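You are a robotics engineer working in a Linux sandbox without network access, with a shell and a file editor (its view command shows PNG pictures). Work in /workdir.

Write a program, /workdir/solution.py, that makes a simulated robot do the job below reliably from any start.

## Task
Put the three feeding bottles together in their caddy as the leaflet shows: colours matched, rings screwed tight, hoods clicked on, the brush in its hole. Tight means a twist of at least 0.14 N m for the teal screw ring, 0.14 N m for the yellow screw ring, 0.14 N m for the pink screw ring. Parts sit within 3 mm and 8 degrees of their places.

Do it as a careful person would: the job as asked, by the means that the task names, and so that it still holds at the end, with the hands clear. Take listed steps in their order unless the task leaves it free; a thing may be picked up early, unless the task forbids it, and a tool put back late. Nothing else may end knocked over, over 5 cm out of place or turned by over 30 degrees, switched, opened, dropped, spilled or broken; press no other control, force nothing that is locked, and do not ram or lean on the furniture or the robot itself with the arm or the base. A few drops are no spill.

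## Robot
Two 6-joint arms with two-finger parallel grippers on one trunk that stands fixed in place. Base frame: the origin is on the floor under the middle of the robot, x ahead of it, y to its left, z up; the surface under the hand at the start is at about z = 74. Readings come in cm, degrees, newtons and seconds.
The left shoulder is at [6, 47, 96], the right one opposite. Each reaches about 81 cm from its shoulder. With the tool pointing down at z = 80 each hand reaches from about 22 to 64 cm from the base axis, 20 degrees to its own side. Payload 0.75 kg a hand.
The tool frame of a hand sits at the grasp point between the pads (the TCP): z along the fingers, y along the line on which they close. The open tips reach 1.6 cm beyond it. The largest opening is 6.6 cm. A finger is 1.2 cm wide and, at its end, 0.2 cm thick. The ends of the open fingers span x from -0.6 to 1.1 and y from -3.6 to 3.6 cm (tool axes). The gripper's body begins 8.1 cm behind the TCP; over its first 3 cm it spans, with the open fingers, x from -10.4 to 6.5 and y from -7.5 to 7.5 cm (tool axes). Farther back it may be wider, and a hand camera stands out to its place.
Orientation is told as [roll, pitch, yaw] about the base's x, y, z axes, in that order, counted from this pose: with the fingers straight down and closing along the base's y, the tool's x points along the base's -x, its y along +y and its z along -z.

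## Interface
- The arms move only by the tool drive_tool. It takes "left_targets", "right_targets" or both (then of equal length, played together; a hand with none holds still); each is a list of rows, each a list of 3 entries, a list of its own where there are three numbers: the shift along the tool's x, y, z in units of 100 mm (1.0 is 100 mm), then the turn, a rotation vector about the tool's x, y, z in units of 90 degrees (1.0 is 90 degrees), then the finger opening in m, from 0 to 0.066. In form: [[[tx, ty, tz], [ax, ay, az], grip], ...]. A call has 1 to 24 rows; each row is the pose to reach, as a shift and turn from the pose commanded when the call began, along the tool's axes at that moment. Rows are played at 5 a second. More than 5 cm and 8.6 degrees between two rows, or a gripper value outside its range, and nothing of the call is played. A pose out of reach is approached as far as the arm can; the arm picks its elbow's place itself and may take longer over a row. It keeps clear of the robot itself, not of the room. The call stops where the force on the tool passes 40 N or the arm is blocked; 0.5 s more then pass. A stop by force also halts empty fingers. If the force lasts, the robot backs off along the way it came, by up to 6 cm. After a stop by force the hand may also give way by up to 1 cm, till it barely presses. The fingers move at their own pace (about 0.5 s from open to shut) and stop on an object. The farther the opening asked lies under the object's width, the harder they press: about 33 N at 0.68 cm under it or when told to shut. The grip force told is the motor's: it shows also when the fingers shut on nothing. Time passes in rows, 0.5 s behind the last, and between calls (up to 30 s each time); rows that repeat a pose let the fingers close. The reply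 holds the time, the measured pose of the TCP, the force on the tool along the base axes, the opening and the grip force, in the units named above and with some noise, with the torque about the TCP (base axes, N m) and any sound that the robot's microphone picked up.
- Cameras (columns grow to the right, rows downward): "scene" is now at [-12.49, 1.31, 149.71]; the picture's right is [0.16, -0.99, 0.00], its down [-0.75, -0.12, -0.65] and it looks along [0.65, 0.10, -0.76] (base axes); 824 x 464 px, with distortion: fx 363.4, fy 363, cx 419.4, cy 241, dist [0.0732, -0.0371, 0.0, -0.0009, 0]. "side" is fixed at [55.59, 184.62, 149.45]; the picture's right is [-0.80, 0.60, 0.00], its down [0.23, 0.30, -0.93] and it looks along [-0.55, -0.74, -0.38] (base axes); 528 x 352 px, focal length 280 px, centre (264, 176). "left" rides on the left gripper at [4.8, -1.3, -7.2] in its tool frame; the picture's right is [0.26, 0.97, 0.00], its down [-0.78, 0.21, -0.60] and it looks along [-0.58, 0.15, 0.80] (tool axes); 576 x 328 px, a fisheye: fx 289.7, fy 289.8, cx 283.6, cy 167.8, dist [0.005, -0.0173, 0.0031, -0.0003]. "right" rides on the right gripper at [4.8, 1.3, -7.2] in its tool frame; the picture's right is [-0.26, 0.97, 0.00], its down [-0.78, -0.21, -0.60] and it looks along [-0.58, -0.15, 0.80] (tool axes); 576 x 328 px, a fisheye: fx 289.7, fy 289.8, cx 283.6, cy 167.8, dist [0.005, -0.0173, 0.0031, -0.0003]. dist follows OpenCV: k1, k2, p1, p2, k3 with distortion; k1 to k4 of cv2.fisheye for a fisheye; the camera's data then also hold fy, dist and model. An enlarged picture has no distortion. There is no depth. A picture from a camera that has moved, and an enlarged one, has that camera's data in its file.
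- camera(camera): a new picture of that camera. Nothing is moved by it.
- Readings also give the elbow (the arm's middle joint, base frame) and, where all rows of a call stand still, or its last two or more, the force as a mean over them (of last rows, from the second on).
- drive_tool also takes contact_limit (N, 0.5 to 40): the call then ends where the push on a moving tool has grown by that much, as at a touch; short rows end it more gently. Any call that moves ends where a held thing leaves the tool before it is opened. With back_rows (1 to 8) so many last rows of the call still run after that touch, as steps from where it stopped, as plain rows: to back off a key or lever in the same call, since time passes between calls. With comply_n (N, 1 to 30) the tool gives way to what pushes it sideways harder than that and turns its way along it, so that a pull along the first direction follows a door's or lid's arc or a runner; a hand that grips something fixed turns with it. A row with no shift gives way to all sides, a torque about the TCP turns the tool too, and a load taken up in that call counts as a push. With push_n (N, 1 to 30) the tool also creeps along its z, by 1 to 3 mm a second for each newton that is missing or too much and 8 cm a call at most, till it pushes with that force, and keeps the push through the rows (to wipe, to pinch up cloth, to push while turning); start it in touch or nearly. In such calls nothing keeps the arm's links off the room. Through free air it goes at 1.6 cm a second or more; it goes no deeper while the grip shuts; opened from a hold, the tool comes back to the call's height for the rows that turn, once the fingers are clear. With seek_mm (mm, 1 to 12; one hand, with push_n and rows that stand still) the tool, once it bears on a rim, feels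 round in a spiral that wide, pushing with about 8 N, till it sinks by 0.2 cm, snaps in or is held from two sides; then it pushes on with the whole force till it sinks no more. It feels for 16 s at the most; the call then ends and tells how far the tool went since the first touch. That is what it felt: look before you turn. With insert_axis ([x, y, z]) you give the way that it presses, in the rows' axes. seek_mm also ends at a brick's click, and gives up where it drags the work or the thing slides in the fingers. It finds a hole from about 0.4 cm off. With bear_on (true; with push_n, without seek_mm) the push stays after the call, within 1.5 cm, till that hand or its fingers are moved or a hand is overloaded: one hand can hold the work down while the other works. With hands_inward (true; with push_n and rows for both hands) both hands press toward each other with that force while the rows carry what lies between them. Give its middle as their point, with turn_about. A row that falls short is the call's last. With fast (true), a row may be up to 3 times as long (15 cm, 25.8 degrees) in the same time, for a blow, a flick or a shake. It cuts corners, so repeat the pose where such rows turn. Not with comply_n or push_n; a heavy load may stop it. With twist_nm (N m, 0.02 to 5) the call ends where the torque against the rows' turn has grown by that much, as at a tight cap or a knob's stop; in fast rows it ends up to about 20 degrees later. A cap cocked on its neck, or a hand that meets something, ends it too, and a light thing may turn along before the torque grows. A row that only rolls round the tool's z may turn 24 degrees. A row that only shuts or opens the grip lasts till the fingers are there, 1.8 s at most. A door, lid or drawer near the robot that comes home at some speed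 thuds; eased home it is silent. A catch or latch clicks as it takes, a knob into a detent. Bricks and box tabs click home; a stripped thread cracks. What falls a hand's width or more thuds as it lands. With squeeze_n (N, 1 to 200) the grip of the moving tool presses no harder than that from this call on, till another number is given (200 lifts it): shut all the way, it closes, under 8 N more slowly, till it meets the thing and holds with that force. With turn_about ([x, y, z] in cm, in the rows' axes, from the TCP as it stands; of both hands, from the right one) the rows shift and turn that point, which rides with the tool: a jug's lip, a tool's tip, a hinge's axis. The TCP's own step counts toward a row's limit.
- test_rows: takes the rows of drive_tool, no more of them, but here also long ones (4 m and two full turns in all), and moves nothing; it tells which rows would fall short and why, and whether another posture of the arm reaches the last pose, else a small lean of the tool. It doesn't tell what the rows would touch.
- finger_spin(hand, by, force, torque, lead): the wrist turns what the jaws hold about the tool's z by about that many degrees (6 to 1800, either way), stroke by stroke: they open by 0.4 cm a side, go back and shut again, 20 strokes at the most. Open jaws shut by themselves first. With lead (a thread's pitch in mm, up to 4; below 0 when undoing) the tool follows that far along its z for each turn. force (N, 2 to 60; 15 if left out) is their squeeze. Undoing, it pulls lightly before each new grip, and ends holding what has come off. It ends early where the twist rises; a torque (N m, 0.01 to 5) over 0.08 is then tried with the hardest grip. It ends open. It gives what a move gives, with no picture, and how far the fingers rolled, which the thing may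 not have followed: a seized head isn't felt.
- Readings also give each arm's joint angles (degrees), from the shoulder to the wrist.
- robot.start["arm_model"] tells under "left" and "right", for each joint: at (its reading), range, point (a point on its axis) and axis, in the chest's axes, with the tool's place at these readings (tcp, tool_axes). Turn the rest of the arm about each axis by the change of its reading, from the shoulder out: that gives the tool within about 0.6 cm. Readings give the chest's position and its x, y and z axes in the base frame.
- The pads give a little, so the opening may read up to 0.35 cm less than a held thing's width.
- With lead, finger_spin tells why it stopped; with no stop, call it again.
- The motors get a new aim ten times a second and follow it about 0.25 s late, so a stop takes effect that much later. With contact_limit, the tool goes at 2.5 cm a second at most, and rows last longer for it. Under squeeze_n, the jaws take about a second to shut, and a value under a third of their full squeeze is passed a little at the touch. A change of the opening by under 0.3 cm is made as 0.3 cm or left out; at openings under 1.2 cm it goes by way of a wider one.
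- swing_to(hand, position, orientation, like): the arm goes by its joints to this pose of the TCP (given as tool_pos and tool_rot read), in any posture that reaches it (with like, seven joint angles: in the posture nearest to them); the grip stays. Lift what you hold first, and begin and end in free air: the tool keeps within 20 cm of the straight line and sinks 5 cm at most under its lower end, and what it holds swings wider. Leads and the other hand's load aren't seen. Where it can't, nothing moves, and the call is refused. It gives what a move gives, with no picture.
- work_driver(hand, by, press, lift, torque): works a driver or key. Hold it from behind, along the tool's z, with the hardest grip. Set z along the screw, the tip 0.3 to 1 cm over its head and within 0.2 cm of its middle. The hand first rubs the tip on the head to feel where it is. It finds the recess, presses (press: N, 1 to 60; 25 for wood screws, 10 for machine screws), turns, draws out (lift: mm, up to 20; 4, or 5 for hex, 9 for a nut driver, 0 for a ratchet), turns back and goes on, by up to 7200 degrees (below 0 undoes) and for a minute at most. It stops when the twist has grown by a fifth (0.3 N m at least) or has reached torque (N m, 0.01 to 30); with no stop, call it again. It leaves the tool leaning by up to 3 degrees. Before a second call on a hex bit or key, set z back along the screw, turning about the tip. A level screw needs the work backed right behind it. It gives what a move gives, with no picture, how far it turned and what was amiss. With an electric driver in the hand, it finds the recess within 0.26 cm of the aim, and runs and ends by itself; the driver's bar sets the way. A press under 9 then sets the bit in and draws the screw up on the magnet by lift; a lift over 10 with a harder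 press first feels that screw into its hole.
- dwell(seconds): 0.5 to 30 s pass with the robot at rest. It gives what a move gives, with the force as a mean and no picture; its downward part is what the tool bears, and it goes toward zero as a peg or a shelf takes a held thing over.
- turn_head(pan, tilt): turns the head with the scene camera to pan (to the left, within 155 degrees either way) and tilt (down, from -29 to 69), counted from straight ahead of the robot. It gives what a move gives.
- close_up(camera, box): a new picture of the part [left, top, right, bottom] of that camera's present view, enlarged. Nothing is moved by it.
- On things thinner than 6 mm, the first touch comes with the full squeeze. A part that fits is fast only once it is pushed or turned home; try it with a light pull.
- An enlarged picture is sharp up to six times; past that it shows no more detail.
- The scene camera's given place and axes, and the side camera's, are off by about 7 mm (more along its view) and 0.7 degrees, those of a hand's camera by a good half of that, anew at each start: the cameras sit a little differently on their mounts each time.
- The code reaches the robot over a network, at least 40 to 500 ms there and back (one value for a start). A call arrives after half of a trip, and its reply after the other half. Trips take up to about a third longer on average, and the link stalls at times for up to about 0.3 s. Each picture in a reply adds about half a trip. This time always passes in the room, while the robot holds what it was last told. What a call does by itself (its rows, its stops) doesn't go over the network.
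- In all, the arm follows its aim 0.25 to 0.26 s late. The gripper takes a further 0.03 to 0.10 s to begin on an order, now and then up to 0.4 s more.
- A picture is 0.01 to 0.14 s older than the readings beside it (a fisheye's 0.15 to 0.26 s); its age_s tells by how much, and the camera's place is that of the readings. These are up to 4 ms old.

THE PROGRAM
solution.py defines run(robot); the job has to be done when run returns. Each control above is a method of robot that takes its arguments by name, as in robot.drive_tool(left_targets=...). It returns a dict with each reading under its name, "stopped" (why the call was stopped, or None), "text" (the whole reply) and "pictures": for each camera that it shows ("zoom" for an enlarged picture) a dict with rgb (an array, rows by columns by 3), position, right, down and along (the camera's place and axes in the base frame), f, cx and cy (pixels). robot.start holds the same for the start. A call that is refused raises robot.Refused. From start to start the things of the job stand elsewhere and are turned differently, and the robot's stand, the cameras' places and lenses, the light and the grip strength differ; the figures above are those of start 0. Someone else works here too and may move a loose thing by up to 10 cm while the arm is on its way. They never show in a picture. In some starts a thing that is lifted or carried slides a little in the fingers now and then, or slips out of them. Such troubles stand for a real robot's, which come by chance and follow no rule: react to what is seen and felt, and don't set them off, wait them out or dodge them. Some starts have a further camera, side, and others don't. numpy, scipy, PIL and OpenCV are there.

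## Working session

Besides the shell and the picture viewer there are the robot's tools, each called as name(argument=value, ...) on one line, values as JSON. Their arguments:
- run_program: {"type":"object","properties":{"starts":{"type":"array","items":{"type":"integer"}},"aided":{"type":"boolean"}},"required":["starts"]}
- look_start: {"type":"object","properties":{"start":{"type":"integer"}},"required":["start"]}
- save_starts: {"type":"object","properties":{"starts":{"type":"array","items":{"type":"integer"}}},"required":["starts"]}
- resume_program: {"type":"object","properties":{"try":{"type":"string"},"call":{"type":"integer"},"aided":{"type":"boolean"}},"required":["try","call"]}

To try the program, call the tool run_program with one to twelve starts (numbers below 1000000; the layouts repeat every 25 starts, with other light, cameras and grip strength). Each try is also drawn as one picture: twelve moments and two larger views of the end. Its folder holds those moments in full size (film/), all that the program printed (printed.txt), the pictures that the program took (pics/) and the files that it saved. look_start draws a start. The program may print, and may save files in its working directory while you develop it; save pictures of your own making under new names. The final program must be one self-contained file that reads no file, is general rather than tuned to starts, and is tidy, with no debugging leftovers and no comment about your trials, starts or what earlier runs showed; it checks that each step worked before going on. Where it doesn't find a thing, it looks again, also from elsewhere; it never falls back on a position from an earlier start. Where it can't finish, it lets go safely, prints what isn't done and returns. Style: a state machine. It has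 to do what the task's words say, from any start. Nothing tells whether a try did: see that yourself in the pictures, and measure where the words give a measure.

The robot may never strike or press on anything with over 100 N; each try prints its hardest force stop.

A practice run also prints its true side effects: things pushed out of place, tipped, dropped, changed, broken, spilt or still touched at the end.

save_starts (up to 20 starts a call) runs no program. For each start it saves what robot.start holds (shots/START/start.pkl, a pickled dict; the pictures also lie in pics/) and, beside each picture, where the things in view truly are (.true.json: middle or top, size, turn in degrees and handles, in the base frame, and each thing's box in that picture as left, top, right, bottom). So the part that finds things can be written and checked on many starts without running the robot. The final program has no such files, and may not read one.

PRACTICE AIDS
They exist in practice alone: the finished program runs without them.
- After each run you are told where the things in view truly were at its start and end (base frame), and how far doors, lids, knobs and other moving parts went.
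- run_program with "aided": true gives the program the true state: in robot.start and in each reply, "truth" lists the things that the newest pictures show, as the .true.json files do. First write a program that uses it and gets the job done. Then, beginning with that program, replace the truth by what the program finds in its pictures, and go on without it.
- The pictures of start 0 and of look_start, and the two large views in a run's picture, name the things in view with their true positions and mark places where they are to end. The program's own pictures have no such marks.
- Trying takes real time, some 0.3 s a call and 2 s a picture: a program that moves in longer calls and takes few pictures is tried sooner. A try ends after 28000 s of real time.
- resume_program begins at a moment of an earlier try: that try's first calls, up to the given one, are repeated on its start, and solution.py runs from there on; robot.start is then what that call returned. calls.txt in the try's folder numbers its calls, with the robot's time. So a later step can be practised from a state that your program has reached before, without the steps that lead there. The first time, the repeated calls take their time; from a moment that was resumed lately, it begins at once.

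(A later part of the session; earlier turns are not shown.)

```bash
cd /workdir; sed -n 1,523p src/g_job.py
```

```text
# ---------------------------------------------------------------- the job

WORK_TOP = 74.0
CADDY_TOP = WORK_TOP - MAT_LOW[2]
# For each kind of part: the height of its seat over the caddy's top; how far over the seat it is clear of
# everything, first meets its guide, is aimed at last and may be left; the squeeze that it is held with.
Fitting = collections.namedtuple("Fitting", "height rise entry aim play squeeze")
FITTINGS = {"bottle": Fitting(-2.3, 4.5, 2.3, -0.2, 0.7, 25), "vent": Fitting(2.3, 7.5, 0.9, 0.0, 0.6, 14),
            "teat": Fitting(8.8, 3.3, 1.1, 0.0, 0.6, 200), "ring": Fitting(7.95, 6.0, 1.2, -0.3, 0.4, 20),
            "hood": Fitting(9.45, 5.0, 0.8, -0.3, 0.35, 200), "brush": Fitting(-2.3, 4.5, 2.3, -0.2, 0.7, 200)}
# Rounds of offsets (along the camera's view, across it) at which a part that does not go in is tried again.
PECKS = [[(0.05, 0), (0.15, 0.12), (0.15, -0.12), (-0.08, 0.12), (-0.08, -0.12)],
         [(0.05, 0), (0.3, 0), (0.05, 0.28), (0.05, -0.28), (-0.24, 0)]]
TEAT_PINCH = 0.24
THREAD_PITCH, THREAD_TURNS = 0.3, 2
TIGHT, TWIST_MARGIN = 0.14, 0.07  # N m
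MOST_SETBACKS, MOST_SURVEYS, MOST_MOVES = 30, 8, 70


def in_short_order(arm, tools):
    """Numbers of the tool poses, each time going on to the nearest."""
    q, at, left, order = arm.joints_for(tools)[0], arm.q, list(range(len(tools))), []
    while left:
        order.append(left.pop(int(np.argmin(norm(q[left] - at)))))
        at = q[order[-1]]
    return order


def levelled(caddy):
    """A measured pose of the caddy, stood level on the mat."""
    return pose(about(2, math.degrees(math.atan2(caddy[1, 0], caddy[0, 0]))), [*caddy[:2, 3], CADDY_TOP])


class Job:
    """The state machine. Each state is a method that gives the next state; a setback leads to recover."""

    def __init__(self, robot):
        self.robot = robot
        self.arms = [Arm(robot, name) for name in HANDS]
        self.scene = Scene(pose(position=[53, 0, CADDY_TOP]))
        self.planner = Planner(self.scene, self.arms)
        self.sightings = []
        self.colours = None
        self.stage = "bottle"
        self.surveys = self.setbacks = self.moves = self.idle = 0
        self.shunned = collections.defaultdict(list)
        self.part = self.arm = self.hold = self.origin = self.place = self.hole = None
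        self.held = None
        self.setting_aside = self.reviewed = False
        self.views, self.pecks = [], []

    # -- moving

    def travel(self, arm, goal):
        for other in self.arms:
            if other is not arm:
                self.park(other)
        self.go(arm, goal)

    def bulk(self, arm):
        """Balls that fill a hand and what it holds, and the parts that these stand for."""
        balls = hand_balls(arm, max(arm.gap, arm.opening))
        if arm is not self.arm or self.held is None:
            return balls, []
        load = apply(self.held, SKINS[self.part.kind][::3])
        return np.vstack([balls, np.c_[load, np.full(len(load), 0.3)]]), [self.part]

    def go(self, arm, goal):
        path, at = [], arm.q
        for corner in self.planner.route(arm, goal, *self.bulk(arm)):
            path += list(arm.joint_path(at, corner))
            at = corner
        self.drive(arm, path)

    def drive(self, arm, path, **options):
        stopped = arm.follow(path, **options)
        if stopped:
            if "left the tool" in stopped:
                self.drop()
            raise Setback(f"the {arm.name} arm was stopped: {stopped}")

    def park(self, arm):
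        rest = pose(pointing(0, 0), [28, 47 * arm.side, 112])
        if arm.aim is None:
            arm.swing(rest)
        elif gap_between(arm.tool, rest)[0] > 5:
            self.go(arm, rest)

    def slide(self, goal, pace=1.0):
        """Move the working hand along a straight line."""
        self.drive(self.arm, self.arm.line(goal, pace))

    def close_grasp(self, place, rise=LIFT):
        """The tool pose for the present hold at a place, such that the hand can slide there from where it is."""
        return self.planner.grasp(self.arm, self.hold, self.part, place, rise, self.arm.tool, 35)

    def drop(self):
        """The hand no longer holds the part; it was last known where the hand now is."""
        if self.held is not None:
            self.part.pose, self.held, self.setting_aside = self.arm.tool @ self.held, None, False

    def let_go(self):
        """Open the working hand and draw it back along its fingers, or else upward."""
        arm = self.arm
        self.drop()
        arm.grip(self.planner.widest(arm, arm.tool, self.part, min(max(self.hold.opening, arm.gap + 1), FULL_OPENING)),
                 squeeze_n=200)
        goals = [backed(arm.tool, STANDOFF), shifted(backed(arm.tool, 3), 4 * UP), shifted(arm.tool, 4 * UP)]
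        for goal in goals:
            if arm.ease(goal) > -0.3:
                self.slide(goal)
                break

    def line_up(self, goal):
        """Come down to a pose, and again if the hand lands beside it; gives the offset to aim at from there on."""
        arm, offset = self.arm, np.zeros(3)
        for _ in range(3):
            start = shifted(goal, offset + 1.8 * UP)
            self.drive(arm, [*arm.line(start), *arm.line(shifted(goal, offset), 0.4, start)])
            miss = (goal - arm.tool)[:3, 3]
            note("line up", miss, -miss[2], gap_between(goal, arm.tool)[1])  # dev
            offset[2] = np.clip(offset[2] + miss[2], -0.8, 0.5)
            if norm(miss[:2]) < 0.08:
                break
            offset[:2] += 0.8 * miss[:2]
        return offset

    def peck(self, tool, fitting):
        """Lower the held part on to its guide and, if it enters, home; false where it is held up."""
        arm, height = self.arm, fitting.entry + 0.4
        aimed = shifted(tool, self.line_up(shifted(tool, height * UP)))
        for goal, play in [(fitting.entry - 0.8, 0.4)] * (fitting.entry > 1) + [(fitting.aim, fitting.play)]:
            self.drive(arm, arm.line(shifted(aimed, goal * UP), 0.3, shifted(aimed, height * UP)))
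            height, lag = goal, arm.tool[2, 3] - tool[2, 3] - max(goal, 0)
            note(f"peck {goal:.1f} miss 0 lag {lag:.2f}", arm.tool[:3, 3] - tool[:3, 3], arm.reply[arm.name + "_contact_force"])  # dev
            if lag > play:
                return False
        return True

    def push(self):
        """Press straight down, harder and harder, till something snaps home."""
        arm, q = self.arm, self.arm.q
        for force in range(6, 35, 4):
            self.drive(arm, [q] * 2, press=force)
            note("push", force, arm.tool[:3, 3] - arm.tool_at(q)[:3, 3], arm.reply[arm.name + "_contact_force"], arm.heard)  # dev
            if "snap" in arm.heard:
                break
        self.drive(arm, [q] * 7, press=np.linspace(force, 0, 7))
        return "snap" in arm.heard

    def stroke(self, tools, force, limit=None):
        """Grip the ring, turn it while pressing its bottle into the caddy, and go back.

        Gives how far it went and the twist at the end; that is infinite where it has grown by the limit."""
        arm, path = self.arm, self.arm.joints_for(tools)[0]
        arm.settle(tools[0], 0.1, 3)
        if abs(arm.grip(0, squeeze_n=200) - self.hold.width) > 0.5:
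            raise Setback(f"the fingers missed the {self.part}")
        self.drive(arm, [path[0]] * 4, press=np.linspace(force / 4, force, 4))
        stopped = arm.follow(path[1:], press=force, **({"twist_nm": limit} if limit else {}))
        steps, twist = int(np.argmin(norm(path - arm.q))), arm.reply[arm.name + "_torque"][2]
        note("stroke", force, "turned", self.part.turned, "T", twist, "from", 0, "steps", steps, stopped, "F", arm.reply[arm.name + "_contact_force"], "off", arm.tool[:3, 3] - tools[steps][:3, 3], arm.heard)  # dev
        if not stopped:
            self.drive(arm, [path[-1]] * 3, press=np.linspace(0.7 * force, 4, 3))
        elif "twist" not in stopped and "torque" not in stopped:
            raise Setback(f"the {arm.name} arm was stopped: {stopped}")
        arm.grip(self.hold.opening)
        self.drive(arm, path[steps::-1])
        return steps * STROKE_STEP, np.inf if stopped else twist

    # -- looking

    def look(self, arm, points, margin=6):
        arm.note(self.robot.dwell(seconds=0.5))
        return photograph(arm, points, margin)

    def sight(self, arm, margin=12):
        """Look at the caddy and calibrate on it; false if it was not found."""
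        view = self.look(arm, apply(self.scene.caddy, CADDY_CORNERS), margin)
        found = sight_caddy(view, CADDY_TOP)
        if found is None:
            return False
        camera, info, self.colours = found
        if not any(sighting.arm is arm for sighting in self.sightings):
            arm.white = white_of(view, camera)
        caddy = self.scene.caddy if self.sightings else view.camera @ inverse(camera)
        self.sightings.append(Sighting(arm, view.q, camera, info))
        self.scene.anchor(calibrate(self.arms, self.sightings, levelled(caddy)))
        return True

    def learn(self, arm, count=13):
        """Calibrate an arm on the caddy, from postures that differ as much as they can."""
        tools = self.planner.viewpoints(arm, self.scene.spot(-1, -2, 0), (28, 33, 40), hand_balls(arm, arm.gap),
                                        (-135, -90, -45, 0, 45, 90, 135, 180))[0]
        tools = tools[angle(tools[:, :3, 2], -UP) < 55]
        q = arm.joints_for(tools)[0] / [15, 12, 25, 35, 25, 90]
        chosen = [int(np.argmin(norm(q - q.mean(0))))]
        while len(chosen) < count:
            chosen.append(int(np.argmax(norm(q[:, None] - q[chosen]).min(1))))
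        for k in in_short_order(arm, tools[chosen]):
            self.travel(arm, tools[chosen[k]])
            self.sight(arm)

    def side_view(self, tool):
        """A tool pose that shows the part clearly, from another side than the hand at that pose does."""
        arm, part = self.arm, self.part
        tools, eyes = self.planner.viewpoints(arm, part.middle, (19, 25), hand_balls(arm, arm.gap),
                                              (self.hold.roll - 30, self.hold.roll + 30))
        if not len(tools):
            return None
        apart = angle(eyes - part.middle, (tool @ arm.camera_mount())[:3, 3] - part.middle)
        behind_bristles = (part.kind == "brush") & (angle(eyes - part.middle, part.pose[:3, 2]) < 25)
        cost = (abs(apart - 50) / 10 + norm(arm.joints_for(tools)[0] - arm.joints_for(tool)[0]) / 50
                + 5 * behind_bristles)
        order = np.argsort(cost)[:25]
        points = ball(part.middle, 1.5)
        cost = [cost[k] + 6 * self.scene.hidden(eyes[k], unit(points - eyes[k]), norm(points - eyes[k]) - 1.5,
                                                [part, "mat"]).mean() for k in order]
        return tools[order[np.argmin(cost)]]

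    def follow_part(self):
        """Sharpen the part's pose with one more view; it may turn out to lean, or to lie the other way round."""
        part, scene = self.part, self.scene
        self.views.append(self.look(self.arm, ball(part.middle, PAINTED[part.kind].radius + 2.5)))
        masks = [scene.unexplained(view, part.paint, [part]) for view in self.views]
        place, lean, other = part.pose, 6, None
        if part.kind == "brush" and place[2, 2] > 0.95:
            place, lean, other = pose(position=part.middle - PAINTED["brush"].centre), 0.5, place
        elif len(self.views) == 1 and (part.kind in ("ring", "hood") or part.kind == "brush" and place[2, 2] < 0.7):
            other = turned_over(part.kind, place)
        for _ in range(4):
            last, (place, share) = place, refined(part.kind, place, self.views, masks, (1, 1, 0.3, lean, lean, 6))
            if angle(place[:3, 2], last[:3, 2]) < 4:
                break
        if other is not None:
            other, rival = refined(part.kind, other, self.views, masks, (1, 1, 0.3, 6, 6, 6))
            note("other way up", f"{rival:.2f} against {share:.2f}")  # dev
            place = other if rival > share + 0.15 else place
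        cover, sight = scene.agreement(part.kind, place, self.views[-1:], masks[-1:], [part])
        note("follow", part, place[:3, 3], place[:3, 2], f"moved {middle_of(part.kind, place) - part.middle} share {share:.2f} cover {cover:.2f} sight {sight:.2f}")  # dev
        if cover < 0.64 and sight > 0.15:
            raise Setback(f"the {part} is not where it was")
        part.pose = place

    def look_in_hand(self):
        """Measure how the part sits between the fingers; gives how far it has moved in them."""
        arm, part = self.arm, self.part
        part.pose = arm.tool @ self.held
        view = self.look(arm, ball(part.middle, PAINTED[part.kind].radius + 1))
        place, share = self.scene.in_hand(part, view)
        held = inverse(view.tool) @ place
        note("in hand", held[:3, 3], held[:3, 2], f"moved {held[:3, 3] - self.held[:3, 3]} {angle(held[:3, 2], self.held[:3, 2]):.1f} share {share:.2f} gap {arm.gap}")  # dev
        line = np.outer([0, 2], BODIES[part.kind].centre)
        moved = norm(apply(held, line) - apply(self.held, line)).max()
        if share < 0.2 or arm.gap < 0.25 or (moved > 1.5 and arm.reply[arm.name + "_grasp_force"] < 0.4):
            self.drop()
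            raise Setback(f"the {part} is not in the hand")
        if share < 0.4:
            raise Setback(f"the {part} sits askew in the hand")
        self.held, self.hold = held, copy.copy(self.hold)
        self.hold.tool = inverse(held)
        return moved

    def caddy_view(self, tool, target, shunned):
        """A tool pose much like one that shows much of the caddy round a target, and the edges that it shows."""
        arm, part, scene = self.arm, self.part, self.scene
        edges = apply(scene.caddy, CADDY_EDGES)
        near = norm(edges - target) < 13
        balls, without = self.bulk(arm)
        tools = self.planner.lookouts(arm, tool, balls, target, without)
        cost = norm(arm.joints_for(tools)[0] - arm.joints_for(tool)[0]) / 150
        cost += np.maximum(tool[2, 3] - tools[:, 2, 3], 0) / 40
        for other in shunned:
            cost += norm(tools[:, :3, 3] - other[:3, 3]) < 6

        def shown(at, points):
            if self.held is not None:
                part.pose = at @ self.held
            return scene.in_sight(arm, at, arm.gap, points)

        order = np.argsort(cost)[:40]
        if not len(order):
            return tool, np.zeros(len(edges), bool)
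        best = tools[min(order, key=lambda k: cost[k] - shown(tools[k], edges[near][::3]).mean())]
        return best, near & shown(best, edges)

    def check_caddy(self, tool, target):
        """See where the caddy stands now, with the working arm in nearly the posture that it will work in.

        Where the held part hides the caddy from there, its place at the last review stands."""
        arm, scene, tried = self.arm, self.scene, []
        for _ in range(2):
            lookout, shown = self.caddy_view(tool, target, tried)
            if shown.sum() < 55:
                return
            tried.append(lookout)
            self.travel(arm, lookout)
            view = self.look(arm, np.vstack([apply(scene.caddy, CADDY_EDGES[shown]), ball(target, 1)]), 14)
            fit = camera_by_caddy(view, inverse(scene.caddy) @ view.camera, shown, max(0.4 * shown.sum(), 35),
                                  np.array([2, 2, 0.1, 0.2, 0.2, 2]))
            note("caddy?", shown.sum(), fit and (view.camera @ inverse(fit[0]) @ inverse(scene.caddy) @ pose(position=target))[:3, 3] - target)  # dev
            if fit:
                scene.move_caddy(levelled(view.camera @ inverse(fit[0])))
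                return
        if not self.reviewed:
            self.stage = None
            raise Setback("the caddy is not where it was")

    def in_place(self, part, views, slack=1.0):
        """Whether the views show a part sitting straight at its pose; None where they do not show it."""
        masks = [self.scene.unexplained(view, part.paint, [part]) for view in views]
        place, share = self.scene.tracked(part, part.pose, views, (0.3, 0.3, 0.3, 4, 4, 4))
        cover, sight = self.scene.agreement(part.kind, place, views, masks, [part])
        off = middle_of(part.kind, place) - part.middle
        across = max(norm(np.cross(off, unit(part.middle - view.eye))) for view in views)
        note("in place?", part, off, f"across {across:.2f} tilt {angle(place[:3, 2], UP):.1f} share {share:.2f} cover {cover:.2f} sight {sight:.2f}")  # dev
        straight = across < 0.38 * slack and angle(place[:3, 2], UP) < 6 * slack
        return None if sight < 0.2 else bool(straight and cover > 0.5 and share > 0.27 / slack ** 2)

    # -- seats

    def seat(self, kind, hole):
        along = BRUSH_HOLE_Y if kind == "brush" else DOTS[hole, 1]
        return self.scene.caddy @ pose(position=[0, along, FITTINGS[kind].height])

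    def hole_for(self, part):
        """The hole of a part's colour, or else the nearest one that lacks such a part."""
        if part.paint in COLOURS:
            return self.colours.index(part.paint)
        taken = [other.hole for other in self.scene.parts if other.kind == part.kind and other.seated]
        return min(set(range(3)) - set(taken), key=lambda hole: abs(DOTS[hole, 1] - self.scene.local(part.middle)[1]))

    def over_seat(self):
        """Whether the part in work was last known straight over the seat that it is meant for."""
        return self.hole is not None and self.part.pose is not None and norm((self.part.pose - self.place)[:2, 3]) < 3

    def uppermost(self, hole):
        return [part for part in self.scene.parts if part.seated and part.hole == hole and part.kind != "brush"][-1:]

    # -- states

    def begin(self):
        for arm in self.arms:
            self.park(arm)
        return self.find_caddy

    def find_caddy(self):
        """Find the caddy with each hand's camera, and calibrate that arm on it."""
        for arm in self.arms:
            for distance, azimuth, tilt in itertools.product((42, 36, 48), (40, 25, 55), (25, 15)):
                tool = looking_at(arm, self.scene.caddy[:3, 3], distance, -azimuth * arm.side, tilt, 30 * arm.side)
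                if arm.ease(tool) > 0:
                    self.travel(arm, tool)
                    if self.sight(arm, 60):
                        break
            else:
                return self.finish
            self.learn(arm)
        return self.survey

    def survey(self):
        """Look over the whole work place, every part of it from two sides."""
        if self.surveys == MOST_SURVEYS:
            return self.finish
        self.surveys += 1
        views = []
        for arm in self.arms[::-1]:
            targets = [self.scene.spot(x, y * arm.side - 2) for x in (-13, 11) for y in (9, 9, 32, 32)]
            tools = np.array([self.planner.overview(arm, target, 44, (-1) ** k * (28 + 17 * self.surveys))
                              for k, target in enumerate(targets)])
            for k in in_short_order(arm, tools):
                self.travel(arm, tools[k])
                views.append(self.look(arm, ball(targets[k], 21)))
        self.scene.boxes.pop("unseen", None)
        self.scene.find_leaflet(views)
        self.scene.observe(views)
        lost = any(part.pose is None for part in self.scene.parts)
        note("lost", [str(part) for part in self.scene.parts if part.pose is None])  # dev
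        return self.survey if lost and self.surveys == 1 else self.choose

    def choose(self):
        """Take the next part in the leaflet's order, and plan its first move."""
        scene, planner = self.scene, self.planner
        todo = [part for part in scene.parts if not part.done]
        stage = todo[0].kind if todo else None
        if stage != self.stage:
            self.stage = stage
            return self.review
        if not todo or self.setbacks > MOST_SETBACKS or self.moves > MOST_MOVES:
            return self.finish
        due = [part for part in todo if part.kind == stage and part.pose is not None]
        for part in due:
            if part.seated:
                self.part = part
                return self.screw if stage == "ring" else self.press
        if stage == "bottle":
            seats = [self.seat("bottle", hole) for hole in range(3)]
            behind = [part for part in todo if part.pose is not None and scene.local(part.middle)[0] > 0]
            walled = [part for part in behind if planner.walled_in(part, seats)]
            due = [part for part in walled if part not in due] + sorted(due, key=lambda part: part not in walled)
        for part in due:
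            hole = self.hole_for(part)
            seat = self.seat(part.kind, hole)
            move = planner.first_move(part, seat, FITTINGS[part.kind].rise, self.shunned[part], part.kind != stage)
            if move:
                self.part, (self.arm, self.hold, self.place) = part, move
                self.hole = hole if self.place is seat else None
                self.moves, self.idle = self.moves + 1, 0
                note("move", part, self.arm.name, self.hold.slant, self.hold.roll, self.hold.width, "hole", self.hole, self.place[:3, 3])  # dev
                return self.inspect
        self.idle += 1
        if due and self.idle == 1:
            self.part = due[0]
            return self.search
        return self.survey if self.idle < 4 else self.finish

    def inspect(self):
        """Look at the part from the side, and then from where the fingers will come."""
        arm, part, planned = self.arm, self.part, self.part.pose
        self.views = []
        self.shunned[part].append((arm, self.hold))
        tool = self.planner.grasp(arm, self.hold, part, part.pose)
        aside = self.side_view(backed(tool, STANDOFF))
        if aside is not None:
            self.travel(arm, aside)
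            self.follow_part()
            if angle(part.pose[:3, 2], planned[:3, 2]) > 45:
                return self.choose
        tool = self.planner.grasp(arm, self.hold, part, part.pose, near=tool)
        arm.opening = self.planner.widest(arm, tool, part, self.hold.opening)
        self.travel(arm, backed(tool, STANDOFF))
        self.follow_part()
        return self.take

    def take(self):
        """Bring the fingers round the part, shut them and lift.

        They come to a vent's cap too narrow to catch on its flange, and pinch a soft teat only a little.
        An arm that is stretched out follows small corrections badly, so beside the part it makes only large ones."""
        arm, part, hold = self.arm, self.part, self.hold
        self.slide(backed(self.close_grasp(part.pose), 3.2))
        self.follow_part()
        tool, self.origin = self.close_grasp(part.pose), part.pose
        if hold.width == VENT_CAP:
            arm.grip(hold.opening)
        arm.settle(backed(tool, 3.0), 0.12, 2)
        self.slide(tool, 0.6)
        arm.settle(tool, 0.12 if arm.ease(tool) > 2.4 else 0.3, 2)
        gap = arm.grip(hold.width - TEAT_PINCH if part.kind == "teat" else 0, squeeze_n=FITTINGS[part.kind].squeeze)
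        note(f"gripped {gap} of {hold.width}", arm.tool[:3, 3] - tool[:3, 3])  # dev
        if not 0.25 < gap < 2 * BODIES[part.kind].width + 0.5:
            raise Setback(f"the fingers missed the {part}")
        held = inverse(arm.tool) @ part.pose
        self.held = pose(aligning(held[:3, 2], held[:3, 2] * [1, 0, 1])) @ held
        self.held[1, 3] = 0
        self.slide(shifted(arm.tool, LIFT * UP))
        self.look_in_hand()
        self.shunned[part].pop()
        self.pecks = list(PECKS)
        return self.carry

    def carry(self):
        """Bring the part over its place, and again if it has slid in the fingers meanwhile."""
        arm, part, rise, near = self.arm, self.part, LIFT, None
        if self.hole is not None:
            rise = FITTINGS[part.kind].rise
            near = shifted(self.planner.grasp(arm, self.hold, part, self.place, rise), rise * UP)
            self.check_caddy(near, np.r_[self.place[:2, 3], CADDY_TOP])
            self.place = self.seat(part.kind, self.hole)
        for _ in range(3):
            near = shifted(self.planner.grasp(arm, self.hold, part, self.place, rise, near), rise * UP)
            self.travel(arm, near)
            if self.look_in_hand() < 0.5:
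                break
        return self.set_down if self.hole is None else self.insert

    def set_down(self):
        """Put the part down in the open and let go."""
        self.slide(shifted(self.close_grasp(self.place, 0), -0.1 * UP), 0.5)
        self.let_go()
        self.views = []
        self.follow_part()
        return self.choose

    def insert(self):
        """Lower the part into its seat; where it does not enter, lift it, look again and try a little aside.

        The tries may shift the caddy, so that is looked at again between their rounds."""
        arm, part, fitting = self.arm, self.part, FITTINGS[self.part.kind]
        arm.heard = ""
        for along, across in self.pecks.pop(0):
            tool = self.close_grasp(self.place, 0)
            ahead = unit((self.place[:3, 3] - (tool @ arm.camera_mount())[:3, 3]) * [1, 1, 0])
            if self.peck(shifted(tool, along * ahead + across * np.cross(UP, ahead)), fitting):
                part.fast = part.kind == "hood" and self.push()
                return self.release
            self.slide(shifted(tool, (fitting.entry + 3) * UP), 0.7)
            self.look_in_hand()
        if not self.pecks:
            raise Setback(f"the {part} does not go into its place")
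        self.slide(shifted(self.close_grasp(self.place, 0), fitting.rise * UP))
        return self.carry

    def release(self):
        """Let go, and check that the part sits where it should."""
        part, hole, self.hole = self.part, self.hole, None
        self.let_go()
        part.pose, self.views = self.place, []
        for aside in (False, True):
            if aside:
                tool = self.side_view(self.arm.tool)
                if tool is None:
                    break
                self.travel(self.arm, tool)
            self.views.append(self.look(self.arm, ball(part.middle, PAINTED[part.kind].radius + 2.5)))
            if self.in_place(part, self.views) or part.fast:
                part.seated, part.hole, part.turned, part.pushes = True, hole, 0, 0
                self.reviewed = False
                return self.choose
        raise Setback(f"the {part} does not sit in its place")
```

```bash
cd /workdir; sed -n 628,668p src/g_job.py; cat src/b_arm.py
```

```text
    def search(self):
        """Look round the place where the part was last known, from two sides."""
        scene, part = self.scene, self.part
        if part.seated or part.pose is None:
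            return self.review
        spot = np.r_[part.middle[:2], scene.mat + 2]
        arm = min(self.arms, key=lambda arm: norm(spot - arm.shoulder) - 10 * (arm is self.arm))
        scene.boxes["unseen"] = (pose(position=spot), np.array([-13, -13, -3]), np.array([13, 13, 10]))
        views = []
        for swing in (-40, 40):
            self.travel(arm, self.planner.overview(arm, spot, 38, swing))
            views.append(self.look(arm, ball(spot, 18)))
        del scene.boxes["unseen"]
        seen = scene.observe(views, part)
        note("search", part, part in seen, part.pose is not None and part.middle, "lost", [str(part) for part in self.scene.parts if part.pose is None])  # dev
        if part not in seen:
            part.pose = None
        self.stage = None if norm(scene.local(spot)[:1]) < 12 else self.stage
        return self.choose if part in seen else self.survey

    def finish(self):
        """Clear the hands and tell what is not done."""
        for arm in self.arms:
            with contextlib.suppress(Setback, self.robot.Refused):
                self.park(arm)
        left = [str(part) for part in self.scene.parts if not part.done]
        print("Not done: " + ", ".join(left) if left else "The three bottles and the brush are in the caddy.")

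    def run(self):
        state = self.begin
        while state:
            try:
                state = state()
            except (Setback, self.robot.Refused, np.linalg.LinAlgError) as setback:
                print(f"Setback: {setback}")
                self.setbacks += 1
                state = self.recover


def run(robot):
    Job(robot).run()


# ---------------------------------------------------------------- the arms

JOINTS = [0, 1, 3, 4, 5, 6]
FULL_OPENING = 6.6
# Calibration of an arm: joint offsets, shift and tilt of its foot, shift and turn of its camera.
CALIBRATION_SPREAD = np.array([1, 1, 1, 2.5, 2.5, 3] + [0.2] * 3 + [0.35] * 2 + [0.35] * 3 + [0.35] * 3)
JOINT_STIFFNESS = np.array([1.4, 4.6, 3.9, 0.95, 0.95, 0.17])  # N m a degree


class Setback(Exception):
    """A step did not work; the state machine decides how to go on."""


class Arm:
    """One arm: its kinematics, its calibration and its moves, all in true poses."""

    def __init__(self, robot, name):
        self.robot, self.name = robot, name
        model = robot.start["arm_model"][name]
        point = np.array(model["point"])
        at = np.array(model["at"])[JOINTS]
        chest = np.round(robot.start["chest position"], 1)
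        self.side = np.sign(point[1, 1])
        self.mirror = np.array([-self.side, 1, 1, -self.side, 1, -self.side])
        self.limits = np.array(model["range"])[JOINTS]
        self.shoulder = point[1] + chest
        self.upper = norm(point[3] - point[1])
        self.fore = norm(point[5] - point[3])
        self.hand = norm(model["tcp"] - point[5])
        out, _, up = (point[3] - point[1]) @ about(2, at[0] * self.mirror[0])
        self.bend = math.degrees(math.atan2(out, up)) - at[1]
        tool = self.forward(at)
        self.mount = inverse(tool) @ picture_pose(robot.start["pictures"][name])
        self.calibration = np.zeros(len(CALIBRATION_SPREAD))
        self.white = np.ones(3)
        self.opening = FULL_OPENING
        self.lead = np.zeros(6)
        self.aim = None
        self.heard = ""
        self.note(robot.start)

    # -- kinematics of the readings

    def links(self, q):
        """Elbow, wrist and tool axes for joint angles."""
        a = np.asarray(q, float) * self.mirror
        waist = about(2, a[..., 0])
        elbow = self.shoulder + self.upper * (waist @ about(1, a[..., 1] + self.bend))[..., 2]
        forearm = waist @ about(1, a[..., 1] + a[..., 2])
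        axes = forearm @ about(2, a[..., 3]) @ about(1, a[..., 4]) @ about(2, a[..., 5])
        return elbow, elbow + self.fore * forearm[..., 2], axes

    def forward(self, q):
        _, wrist, axes = self.links(q)
        return pose(axes, wrist + self.hand * axes[..., 2])

    def backward(self, tool):
        """Joint angles with the elbow up, and the reach that the wrist has to spare."""
        w = tool[..., :3, 3] - self.hand * tool[..., :3, 2] - self.shoulder
        far = norm(w)
        inner = np.arccos(np.clip((self.upper ** 2 + far ** 2 - self.fore ** 2)
                                  / (2 * self.upper * far), -1, 1))
        outer = np.arccos(np.clip((far ** 2 - self.upper ** 2 - self.fore ** 2)
                                  / (2 * self.upper * self.fore), -1, 1))
        waist = np.degrees(np.arctan2(w[..., 1], w[..., 0]))
        lean = np.degrees(np.arctan2(norm(w[..., :2]), w[..., 2]) - inner) - self.bend
        elbow = np.degrees(outer) + self.bend
        m = np.swapaxes(about(2, waist) @ about(1, lean + elbow), -1, -2) @ tool[..., :3, :3]
        wrist = np.degrees([np.arctan2(m[..., 1, 2], m[..., 0, 2]),
                            np.arccos(np.clip(m[..., 2, 2], -1, 1)),
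                            np.arctan2(m[..., 2, 1], -m[..., 2, 0])])
        return np.stack([waist, lean, elbow, *wrist], -1) * self.mirror, self.upper + self.fore - far

    # -- kinematics of the true poses

    def tool_at(self, q, calibration=None):
        c = self.calibration if calibration is None else calibration
        return self.foot(c) @ self.forward(q + c[:6])

    def foot(self, c):
        tilt = about(0, c[9]) @ about(1, c[10])
        return pose(tilt, self.shoulder + c[6:9] - tilt @ self.shoulder)

    def camera_mount(self, calibration=None):
        c = self.calibration if calibration is None else calibration
        return nudged(self.mount, c[11:])

    def joints_for(self, tool):
        q, spare = self.backward(inverse(self.foot(self.calibration)) @ tool)
        return q - self.calibration[:6], spare

    def ease(self, tool):
        """Reach to spare at a pose; below zero where a joint is near its stop or the wrist is straight."""
        q, spare = self.joints_for(tool)
        room = (np.minimum(q - self.limits[:, 0], self.limits[:, 1] - q) - [5, 1, 24, 50, 5, 6]).min(-1)
        return np.minimum(spare - 0.6, np.minimum(room, q[..., 4] - 12) / 3)

    @property
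    def tool(self):
        return self.tool_at(self.q)

    # -- readings

    def note(self, reply):
        """Take in a reply; the finer position reading sharpens the rounded joint angles."""
        q = np.array(reply[self.name + "_joint angles"], float)[JOINTS]
        places = self.forward(q + np.r_[np.zeros((1, 6)), 0.01 * np.eye(6)])[:, :3, 3]
        slope = (places[1:] - places[0]).T / 0.01
        miss = reply[self.name + "_tool_pos"] - places[0]
        self.q = q + slope.T @ np.linalg.solve(slope @ slope.T + 0.02 * np.eye(3), miss)
        self.gap = reply[self.name + "_finger_gap"]
        self.reply = reply
        self.heard += str(reply.get("heard", ""))

    # -- moves

    def slack(self, q):
        """How far each joint sags behind its aim, and half the width of its friction band."""
        elbow, wrist, axes = self.links(q)
        load = (0.075 * norm((elbow - self.shoulder)[:2]) + 0.125 * norm((wrist - self.shoulder)[:2])
                + 0.7 * norm(axes[:2, 2]))
        return (np.array([0, 0.16 * load - 0.05, 0.55, 0, 0.05, 0]),
                np.array([0.15, 0.105 * load, 0.38, 0.15, 0.15, 0.18]))

    def wind_up(self, q, press):
        """How far the aims must lie beyond the joints for the tool to press straight down with a force."""
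        heights = self.forward(q + np.r_[np.zeros((1, 6)), 0.01 * np.eye(6)])[:, 2, 3] / 100
        return -press * (heights[1:] - heights[0]) / math.radians(0.01) / JOINT_STIFFNESS

    def spaced(self, aims):
        """The aims, with more put in where a step is too long for one row."""
        tools, spaced = self.forward(np.vstack([self.aim, aims])), []
        for last, aim, a, b in zip([self.aim, *aims], aims, tools, tools[1:]):
            length, spin = gap_between(a, b)
            spaced += list(np.linspace(last, aim, int(max(length / 4.8, spin / 8.4)) + 2)[1:])
        return spaced

    def send(self, aims, **options):
        """Drive through joint aims; gives the reason if the robot stopped on the way."""
        aims = self.spaced(aims)
        for first in range(0, len(aims), 24):
            chunk = np.asarray(aims[first:first + 24])
            steps = inverse(self.forward(self.aim)) @ self.forward(chunk)
            rows = [[(s[:3, 3] / 10).tolist(), (turn_of(s[:3, :3]) / 90).tolist(), self.opening / 100]
                    for s in steps]
            reply = self.robot.drive_tool(**{self.name + "_targets": rows}, **options)
            self.note(reply)
            self.aim = chunk[-1]
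            stopped = reply["stopped"] or ("out of reach" in reply["text"] and "out of reach")
            if stopped:
                self.aim, self.lead = self.q, np.zeros(6)
                with contextlib.suppress(self.robot.Refused):
                    self.swing(self.tool)
                return stopped
        return None

    def follow(self, path, press=0.0, **options):
        """Drive along joint angles, leading each joint by its sag and friction, and pressing down by so many N."""
        aims, last = [], self.q
        for q, force in zip(path, np.broadcast_to(press, len(path))):
            sag, band = self.slack(q)
            moving = abs(q - last) > 0.03
            self.lead = np.where(moving, np.sign(q - last), self.lead)
            last = np.where(moving, q, last)
            aims.append(q - sag + self.lead * band + self.wind_up(q, force))
        return self.send(aims, **options)

    def joint_path(self, start, goal, pace=1.0):
        """Joint angles from start to goal, spaced as rows, with a gentle start and end."""
        tools = self.forward(np.linspace(start, goal, 9))
        length, spin = np.max([gap_between(a, b) for a, b in zip(tools, tools[1:])], 0) * 8
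        count = int(max(length / 3.0, spin / 5.5) / pace) + 1
        shares = np.r_[0.4, np.arange(1, count + 1) - 0.1, count + 0.45, count + 0.7] / (count + 0.7)
        return start + shares[:, None] * (goal - start)

    def line(self, goal, pace=1.0, start=None):
        """Joint angles along a straight line of the tool, pace cm a row."""
        start = self.tool if start is None else start
        length, spin = gap_between(start, goal)
        count = int(max(length / pace, spin / min(4 * pace, 5))) + 1
        return self.joints_for(between(start, goal, np.arange(1, count + 1) / count))[0]

    def settle(self, goal, within, tries):
        """Correct a few times, till the tool stands at the goal."""
        for _ in range(tries):
            tool = self.tool
            miss = goal[:3, 3] - tool[:3, 3]
            skew = gap_between(tool, goal)[1]
            if norm(miss[:2]) < within and abs(miss[2]) < max(within, 0.15) and skew < 1.0:
                break
            want = self.joints_for(goal if skew > 0.7 else pose(tool[:3, :3], goal[:3, 3]))[0]
            sag, band = self.slack(want)
            way, lead = np.sign(want - self.q), self.aim + sag - self.q
            moving = abs(want - self.q) > np.array([0.025, 0.05, 0.05, 0.1, 0.1, 0.1])
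            self.lead = np.where(moving, way, self.lead)
            aim = want - sag + way * np.clip(way * lead, 0.9 * band, 2.0 * band + 0.3)
            self.send([np.where(moving, aim, self.aim)])

    def swing(self, goal):
        """Go to a pose by the robot's own joint move, which also tells the aim afresh."""
        q = self.joints_for(goal)[0]
        aim = q - self.slack(q)[0]
        tool = self.forward(aim)
        angles = Rotation.from_matrix(tool[:3, :3] @ TOOL_DOWN).as_euler("xyz", degrees=True)
        self.note(self.robot.swing_to(hand=self.name, position=tool[:3, 3].tolist(),
                                      orientation=angles.tolist(), like=np.insert(aim, 2, 0).tolist()))
        self.aim, self.lead = aim, np.zeros(6)

    def grip(self, opening, **options):
        """Set the fingers and wait for them."""
        self.opening = opening
        self.send([self.aim] * 4, **options)
        return self.gap
```

```bash
cd /workdir/tmp; cat t55.py; cat t70.py; ls ../runs | tail -30; ls ../runs/036_start215*
```

```text
from lg import *
# ring yaw against bottle yaw while screwing and at the end
for st in sys.argv[2:]:
    L=Log(sys.argv[1],st);S=L.d['snaps'];done=set()
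    for i,s in enumerate(S):
        if s[2]!='screw': continue
        p=L.job(s[0],'screw').part;paint=p.paint
        if paint in done: continue
        done.add(paint)
        end=[x[0] for x in S[i:] if x[2]=='choose' and [q for q in L.job(x[0],'choose').scene.parts if str(q)==str(p)][0].fast][0]
        rel=[];zs=[];ns=[]
        for n in range(s[0]-6,L.d['log'][-1][0]+1):
            r=L.calls[n][3];a=things(r,'ring',paint);b=things(r,'bottle',paint)
            if a and b: rel.append(a[0]['yaw']-b[0]['yaw']);zs.append(a[0]['centre'][2]-b[0]['centre'][2]);ns.append(n)
        rel=np.array(rel);ns=np.array(ns);d=(np.diff(rel)+200)%360-200;tot=-np.r_[0,np.cumsum(d)]
        k=np.searchsorted(ns,end)-1
        print(st,paint,'n',len(ns),'total at end of screw',tot[k].round(0),'max',tot.max().round(0),'final',tot[-1].round(0),'dz',round(zs[0],1),round(zs[k],1),round(zs[-1],1),'rel',rel[-1].round(0))
import glob,re,collections,numpy as np
R=collections.defaultdict(list);M=collections.defaultdict(list)
for d in sorted(glob.glob('/workdir/runs/036*')+glob.glob('/workdir/runs/033*')+glob.glob('/workdir/runs/030*')+glob.glob('/workdir/runs/027*')):
    try: N=open(d+'/notes.txt').read().split('\n')
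    except: continue
    for l in N:
        if not l: continue
        w=l.split('] ',1)[1]
        if w.startswith('screw '): slant=int(w.split()[2]);S=[]
        m=re.match(r'stroke (\d+) turned ([\d.]+) T ([-\d.]+) from 0 steps (\d+) (.*?) F \[(.*?)\] off \[(.*?)\]',w)
        if m: S.append((int(m[1]),float(m[2]),float(m[3]),m[5]!='None',float(m[6].split(',')[2]),float(m[7].split()[2])))
        if w.startswith('screwed'):
            A=np.array(S,float);base=np.median(A[A[:,0]==11,2]);t=A[(A[:,0]==26)]
            R[slant]+=[(x[2]-base,x[4],x[5],base) for x in t if not x[3]]
            M[slant].append((len(t),t[:,3].sum(),np.sort(np.where(t[:,3]>0,9,t[:,2]-base))[-2]))
for k in sorted(R):
    A=np.array(R[k]);B=np.array(M[k])
    print('slant',k,'rings',len(B),'strokes',B[:,0].sum(),'stopped',B[:,1].sum(),'| free strokes',len(A),*(['net',np.percentile(A[:,0],[5,25,50,75,95]).round(2),'Fz',np.percentile(A[:,1],[5,50,95]).round(0),'slip',np.percentile(A[:,2],[5,50,95]).round(2),'base',A[:,3].mean().round(2)] if len(A) else []),'second best',np.sort(B[:,2])[:6].round(2))
031_start173
031_start178
031_start190
032_start135
033_start142
033_start143
033_start144
033_start145
033_start146
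033_start147
033_start148
033_start149
033_start150
033_start151
033_start152
033_start154
034_start154
035_start154
036_start205
036_start206
036_start207
036_start208
036_start209
036_start210
036_start211
036_start212
036_start213
036_start214
036_start215
036_start216
calls.txt
film
film.png
log.pkl
notes.txt
pics
printed.txt
solution.py
```

```bash
cd /workdir/tmp; export OMP_NUM_THREADS=1 OPENBLAS_NUM_THREADS=1; grep -h "stroke\|screw" ../runs/036_start215*/notes.txt | cut -c1-220 | head -70
```

```text
[582 1017s] STATE screw teal ring
[582 1017s] screw left 20 0 17
[592 1036s] stroke 11 turned 0 T 0.08 from 0 steps 16 None F [-6.2, 3.1, 12.5] off [-0.04 -0.08  0.06] 
[601 1053s] stroke 11 turned 120.0 T 0.09 from 0 steps 16 None F [-6.3, 3.8, 12.6] off [-0.09 -0.14 -0.01] 
[607 1067s] stroke 11 turned 240.0 T 0.06 from 0 steps 16 None F [-8.5, 4.7, 13.9] off [-0.09  0.02  0.05] 
[615 1082s] stroke 11 turned 360.0 T 0.1 from 0 steps 16 None F [-8.9, 5.1, 12.2] off [-0.03  0.09 -0.09] 
[622 1097s] stroke 11 turned 480.0 T 0.09 from 0 steps 16 None F [-8.2, 5.4, 13.5] off [ 0.01  0.05 -0.01] 
[629 1111s] stroke 21 turned 600.0 T 0.24 from 0 steps 16 None F [-9.9, 5.8, 22.2] off [0.01 0.18 0.04] 
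[637 1124s] stroke 26 turned 720.0 T 0.04 from 0 steps 2 stopped in row 4 (left hand): the torque grew by the amount asked; the commanded pose is now the measured one F [0.8, -0.8, -0.6] off [-0.25  0.24  0.19] 
[646 1135s] stroke 26 turned 735.0 T 0.08 from 0 steps 2 stopped in row 4 (left hand): the torque grew by the amount asked; the commanded pose is now the measured one F [0.9, -1.6, 0.1] off [-0.02  0.31  0.55] 
[650 1142s] screwed [inf inf]
[680 1183s] STATE screw yellow ring
[680 1183s] screw left 40 0 12
[688 1199s] stroke 11 turned 0 T 0.18 from 0 steps 11 None F [-5.7, 4.3, 14.5] off [-0.02  0.15 -0.1 ] 
[697 1213s] stroke 11 turned 82.5 T 0.11 from 0 steps 11 None F [-5.5, 4.5, 14.7] off [0.01 0.2  0.01] 
[703 1225s] stroke 11 turned 165.0 T 0.18 from 0 steps 11 None F [-5.0, 3.9, 14.8] off [0.01 0.07 0.05] 
[712 1239s] stroke 11 turned 247.5 T 0.17 from 0 steps 11 None F [-4.6, 2.6, 15.7] off [0.01 0.06 0.11] 
[721 1254s] stroke 11 turned 330.0 T 0.12 from 0 steps 11 None F [-4.8, 5.0, 13.6] off [-0.05  0.18 -0.16] 
[730 1268s] stroke 11 turned 412.5 T 0.13 from 0 steps 11 None F [-5.5, 2.5, 11.5] off [-0.04  0.25 -0.58] 
[736 1280s] stroke 11 turned 495.0 T 0.1 from 0 steps 11 None F [-4.8, 3.9, 14.4] off [-0.01  0.04  0.01] 
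[744 1294s] stroke 21 turned 577.5 T 0.1 from 0 steps 11 None F [-6.1, 3.1, 22.0] off [-0.17  0.25 -0.16] 
[753 1308s] stroke 21 turned 660.0 T 0.34 from 0 steps 11 None F [-6.6, 2.7, 22.7] off [-0.09  0.1   0.02] 
[762 1322s] stroke 26 turned 742.5 T 0.21 from 0 steps 6 None F [8.2, -9.6, 19.3] off [-0.61  0.85 -1.06] 
[771 1335s] stroke 26 turned 787.5 T 0.25 from 0 steps 6 None F [11.8, -12.7, 22.0] off [-0.3   0.42  0.13] 
[777 1346s] stroke 26 turned 832.5 T 0.22 from 0 steps 6 None F [11.6, -13.0, 21.9] off [-0.31  0.54 -0.06] 
[786 1358s] stroke 26 turned 877.5 T 0.28 from 0 steps 6 None F [11.2, -12.3, 21.1] off [-0.28  0.5  -0.05] 
[793 1370s] stroke 26 turned 922.5 T 0.0 from 0 steps 6 stopped in row 6 (left hand): the torque grew by the amount asked; the commanded pose is now the measured one F [0.5, -0.6, -0.9] off [-0.26  0.39  0.04] 
[799 1380s] stroke 26 turned 967.5 T 0.26 from 0 steps 6 None F [11.2, -12.4, 22.9] off [-0.27  0.44  0.15] 
[808 1394s] stroke 26 turned 1012.5 T 0.28 from 0 steps 6 None F [10.0, -12.3, 23.0] off [-0.33  0.45 -0.  ] 
[813 1402s] screwed [0.08 0.12 0.09 0.15  inf 0.13 0.15]
[849 1463s] STATE screw pink ring
[849 1463s] screw right 30 0 16
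[859 1482s] stroke 11 turned 0 T 0.1 from 0 steps 15 None F [-5.4, -6.7, 13.6] off [-0.12 -0.06 -0.06] 
[868 1497s] stroke 11 turned 112.5 T 0.08 from 0 steps 15 None F [-5.1, -5.9, 13.1] off [-0.1   0.01 -0.23] 
[875 1512s] stroke 11 turned 225.0 T 0.1 from 0 steps 15 None F [-7.0, -8.5, 14.0] off [-0.1  -0.16 -0.04] 
[882 1526s] stroke 11 turned 337.5 T 0.11 from 0 steps 15 None F [-6.7, -8.1, 14.6] off [-0.08 -0.02 -0.09] 
[891 1541s] stroke 11 turned 450.0 T 0.08 from 0 steps 15 None F [-4.9, -8.0, 13.9] off [ 0.09 -0.18 -0.05] 
[900 1558s] stroke 21 turned 562.5 T 0.1 from 0 steps 15 None F [-5.6, -9.6, 22.2] off [-0.23 -0.19 -0.35] 
[909 1574s] stroke 21 turned 675.0 T 0.27 from 0 steps 10 None F [-5.0, -6.0, 22.8] off [-0.24 -0.26 -0.12] 
[916 1586s] stroke 26 turned 750.0 T 0.26 from 0 steps 6 None F [14.8, 9.7, 20.3] off [-0.26 -0.3  -0.14] 
[924 1598s] stroke 26 turned 795.0 T 0.31 from 0 steps 6 None F [14.4, 9.9, 22.4] off [-0.29 -0.28  0.01] 
[933 1611s] stroke 26 turned 840.0 T 0.3 from 0 steps 6 None F [13.6, 9.3, 22.5] off [-0.4  -0.29 -0.2 ] 
[938 1620s] screwed [0.16 0.21 0.2 ]
```

```bash
cd /workdir/tmp; export OMP_NUM_THREADS=1 OPENBLAS_NUM_THREADS=1; python3 t70.py; cat ../src/x_screw.py; grep -n "def stroke" -A32 ../src/f_plan.py
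```

```text
slant 0 rings 5 strokes 14.0 stopped 7.0 | free strokes 7 net [0.16 0.17 0.18 0.23 0.25] Fz [18. 22. 25.] slip [-1.24 -0.76 -0.35] base 0.04 second best [0.22 0.25 9.   9.   9.  ]
slant 10 rings 13 strokes 41.0 stopped 23.0 | free strokes 18 net [0.08 0.13 0.14 0.18 0.23] Fz [15. 18. 21.] slip [-0.84 -0.38  0.03] base 0.07 second best [0.18 0.23 0.26 9.   9.   9.  ]
slant 20 rings 42 strokes 145.0 stopped 59.0 | free strokes 86 net [0.08 0.13 0.16 0.19 0.27] Fz [16. 20. 23.] slip [-1.06 -0.08  0.15] base 0.08 second best [0.17 0.17 0.17 0.19 0.19 0.19]
slant 30 rings 47 strokes 146.0 stopped 60.0 | free strokes 86 net [nan nan nan nan nan] Fz [17. 21. 24.] slip [-1.15 -0.08  0.17] base nan second best [0.17 0.18 0.18 0.18 0.19 0.19]
slant 40 rings 34 strokes 107.0 stopped 55.0 | free strokes 52 net [0.05 0.11 0.15 0.19 0.24] Fz [19. 22. 27.] slip [-1.1  -0.1   0.16] base 0.11 second best [0.15 0.18 0.19 0.2  0.21 0.21]

def tr(arm, name):
    t = [t for t in arm.reply['truth'] if t['name'] == name]
    return t and (t[0]['centre'], t[0]['yaw'], t[0]['tilt'])
def rep(self, tag, st=None):
    a = self.arm; r = a.reply; c = self.part.paint
    extra = [l for l in r['text'].split('\n') if not l.startswith(('left_', 'right_', 'time', 'chest', 'head')) and l.strip() and 'joints allow' not in l] + [k for k in r if 'sound' in k or 'heard' in k]
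    note(tag, tr(a, {'hood': c + ' teat hood', 'brush': 'teat brush', 'teat': 'bottle teat'}[self.part.kind]), 'gap', a.gap, r[a.name + '_grasp_force'], 'F', r[a.name + '_contact_force'], 'at', (a.tool @ inverse(self.hold.tool))[:3, 3] - self.place[:3, 3], st or '', extra or '')
FITTINGS['hood'] = Fitting(9.35, 5.0, 0.8, 12); FITTINGS['teat'] = Fitting(8.8, 2.5, 1.1, 2.5); FITTINGS['ring'] = Fitting(7.35, 2.5, 1.1, 2.5)
class X(Job):
    def choose(self): return None
    def release(self):
        self.arm.grip(0, squeeze_n=200)
        rep(self, 'down')
        q = self.arm.q.copy()
        for F in (4, 8, 12, 15, 18, 21, 24, 27, 30):
            st = self.arm.follow([q] * 2, press=F); rep(self, f'press {F}', st)
        self.arm.follow([q] * 2, press=[10, 0]); rep(self, 'eased')
        self.arm.grip(0, squeeze_n=3); rep(self, 'light')
        self.arm.follow([q] * 3, press=[-2, -4, -6]); rep(self, 'pull')
        self.arm.follow([q] * 3, press=[-2, 0, 2]); rep(self, 'back')
        return _release(self)
_release = Job.release
Job.choose = X.choose; Job.release = X.release
149:    def stroke(self, ring):
150-        """The best arm and hold for turning a ring, and the tool poses of its longest clockwise stroke."""
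151-        around = ring.pose @ pose(about(2, -np.arange(0, 360, STROKE_STEP)))
152-        best, most = None, 0
153-        for arm, hold in itertools.product(self.arms, TURNING_HOLDS):
154-            tools = around @ hold.tool
155-            fine = (self.grasp_cost(arm, hold, tools, ring, ring.pose, -1.5) < 3) & (arm.ease(tools) > 0.5)
156-            fine &= abs(arm.joints_for(tools)[0][:, 4]) > 25
157-            runs = np.cumprod([np.roll(fine, -k) for k in range(STROKE_ROWS + 1)], 0).sum(0)
158-            firsts = np.flatnonzero(runs == runs.max())
159-            merit = STROKE_STEP * (runs.max() - 1) - hold.slant - hold.roll / 9
160-            if runs.max() > 4 and (best is None or merit > most):
161-                best, most = (arm, hold, np.roll(tools, -firsts[len(firsts) // 2], 0)[:runs.max()]), merit
162-        if best is None:
163-            raise Setback(f"there is no room to turn the {ring}")
164-        return best
165-
166-    def openings(self, part):
167-        """The holds that come into question for a part as it lies, and their costs for each arm."""
168-        holds = HOLDS[part.kind]
169-        costs = self.grasps(part, part.pose, holds, step=5)
170-        for bound, others in TIGHT_HOLDS[part.kind]:
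171-            if costs.min() > bound:
172-                tight = self.grasps(part, part.pose, others, step=5)
173-                best = np.argsort(tight.min(0))[:10]
174-                holds, costs = holds + [others[k] for k in best], np.c_[costs, tight[:, best]]
175-        return holds, costs
176-
177-    def free_places(self, part, count):
178-        """Poses in which a part can be set down with room round it, on so many spots, the roomiest first."""
179-        scene = self.scene
180-        spots = np.array([scene.spot(x, y) for x in np.arange(-19, 2, 1.0) for y in np.arange(-32, 29, 1.0)])
181-        room = scene.clearance(spots + UP, [part, "table", "mat"], 8.0)
numpy/_core/fromnumeric.py:3860: RuntimeWarning: Mean of empty slice.
  return _methods._mean(a, axis=axis, dtype=dtype,
numpy/_core/_methods.py:144: RuntimeWarning: invalid value encountered in scalar divide
  ret = ret.dtype.type(ret / rcount)
```

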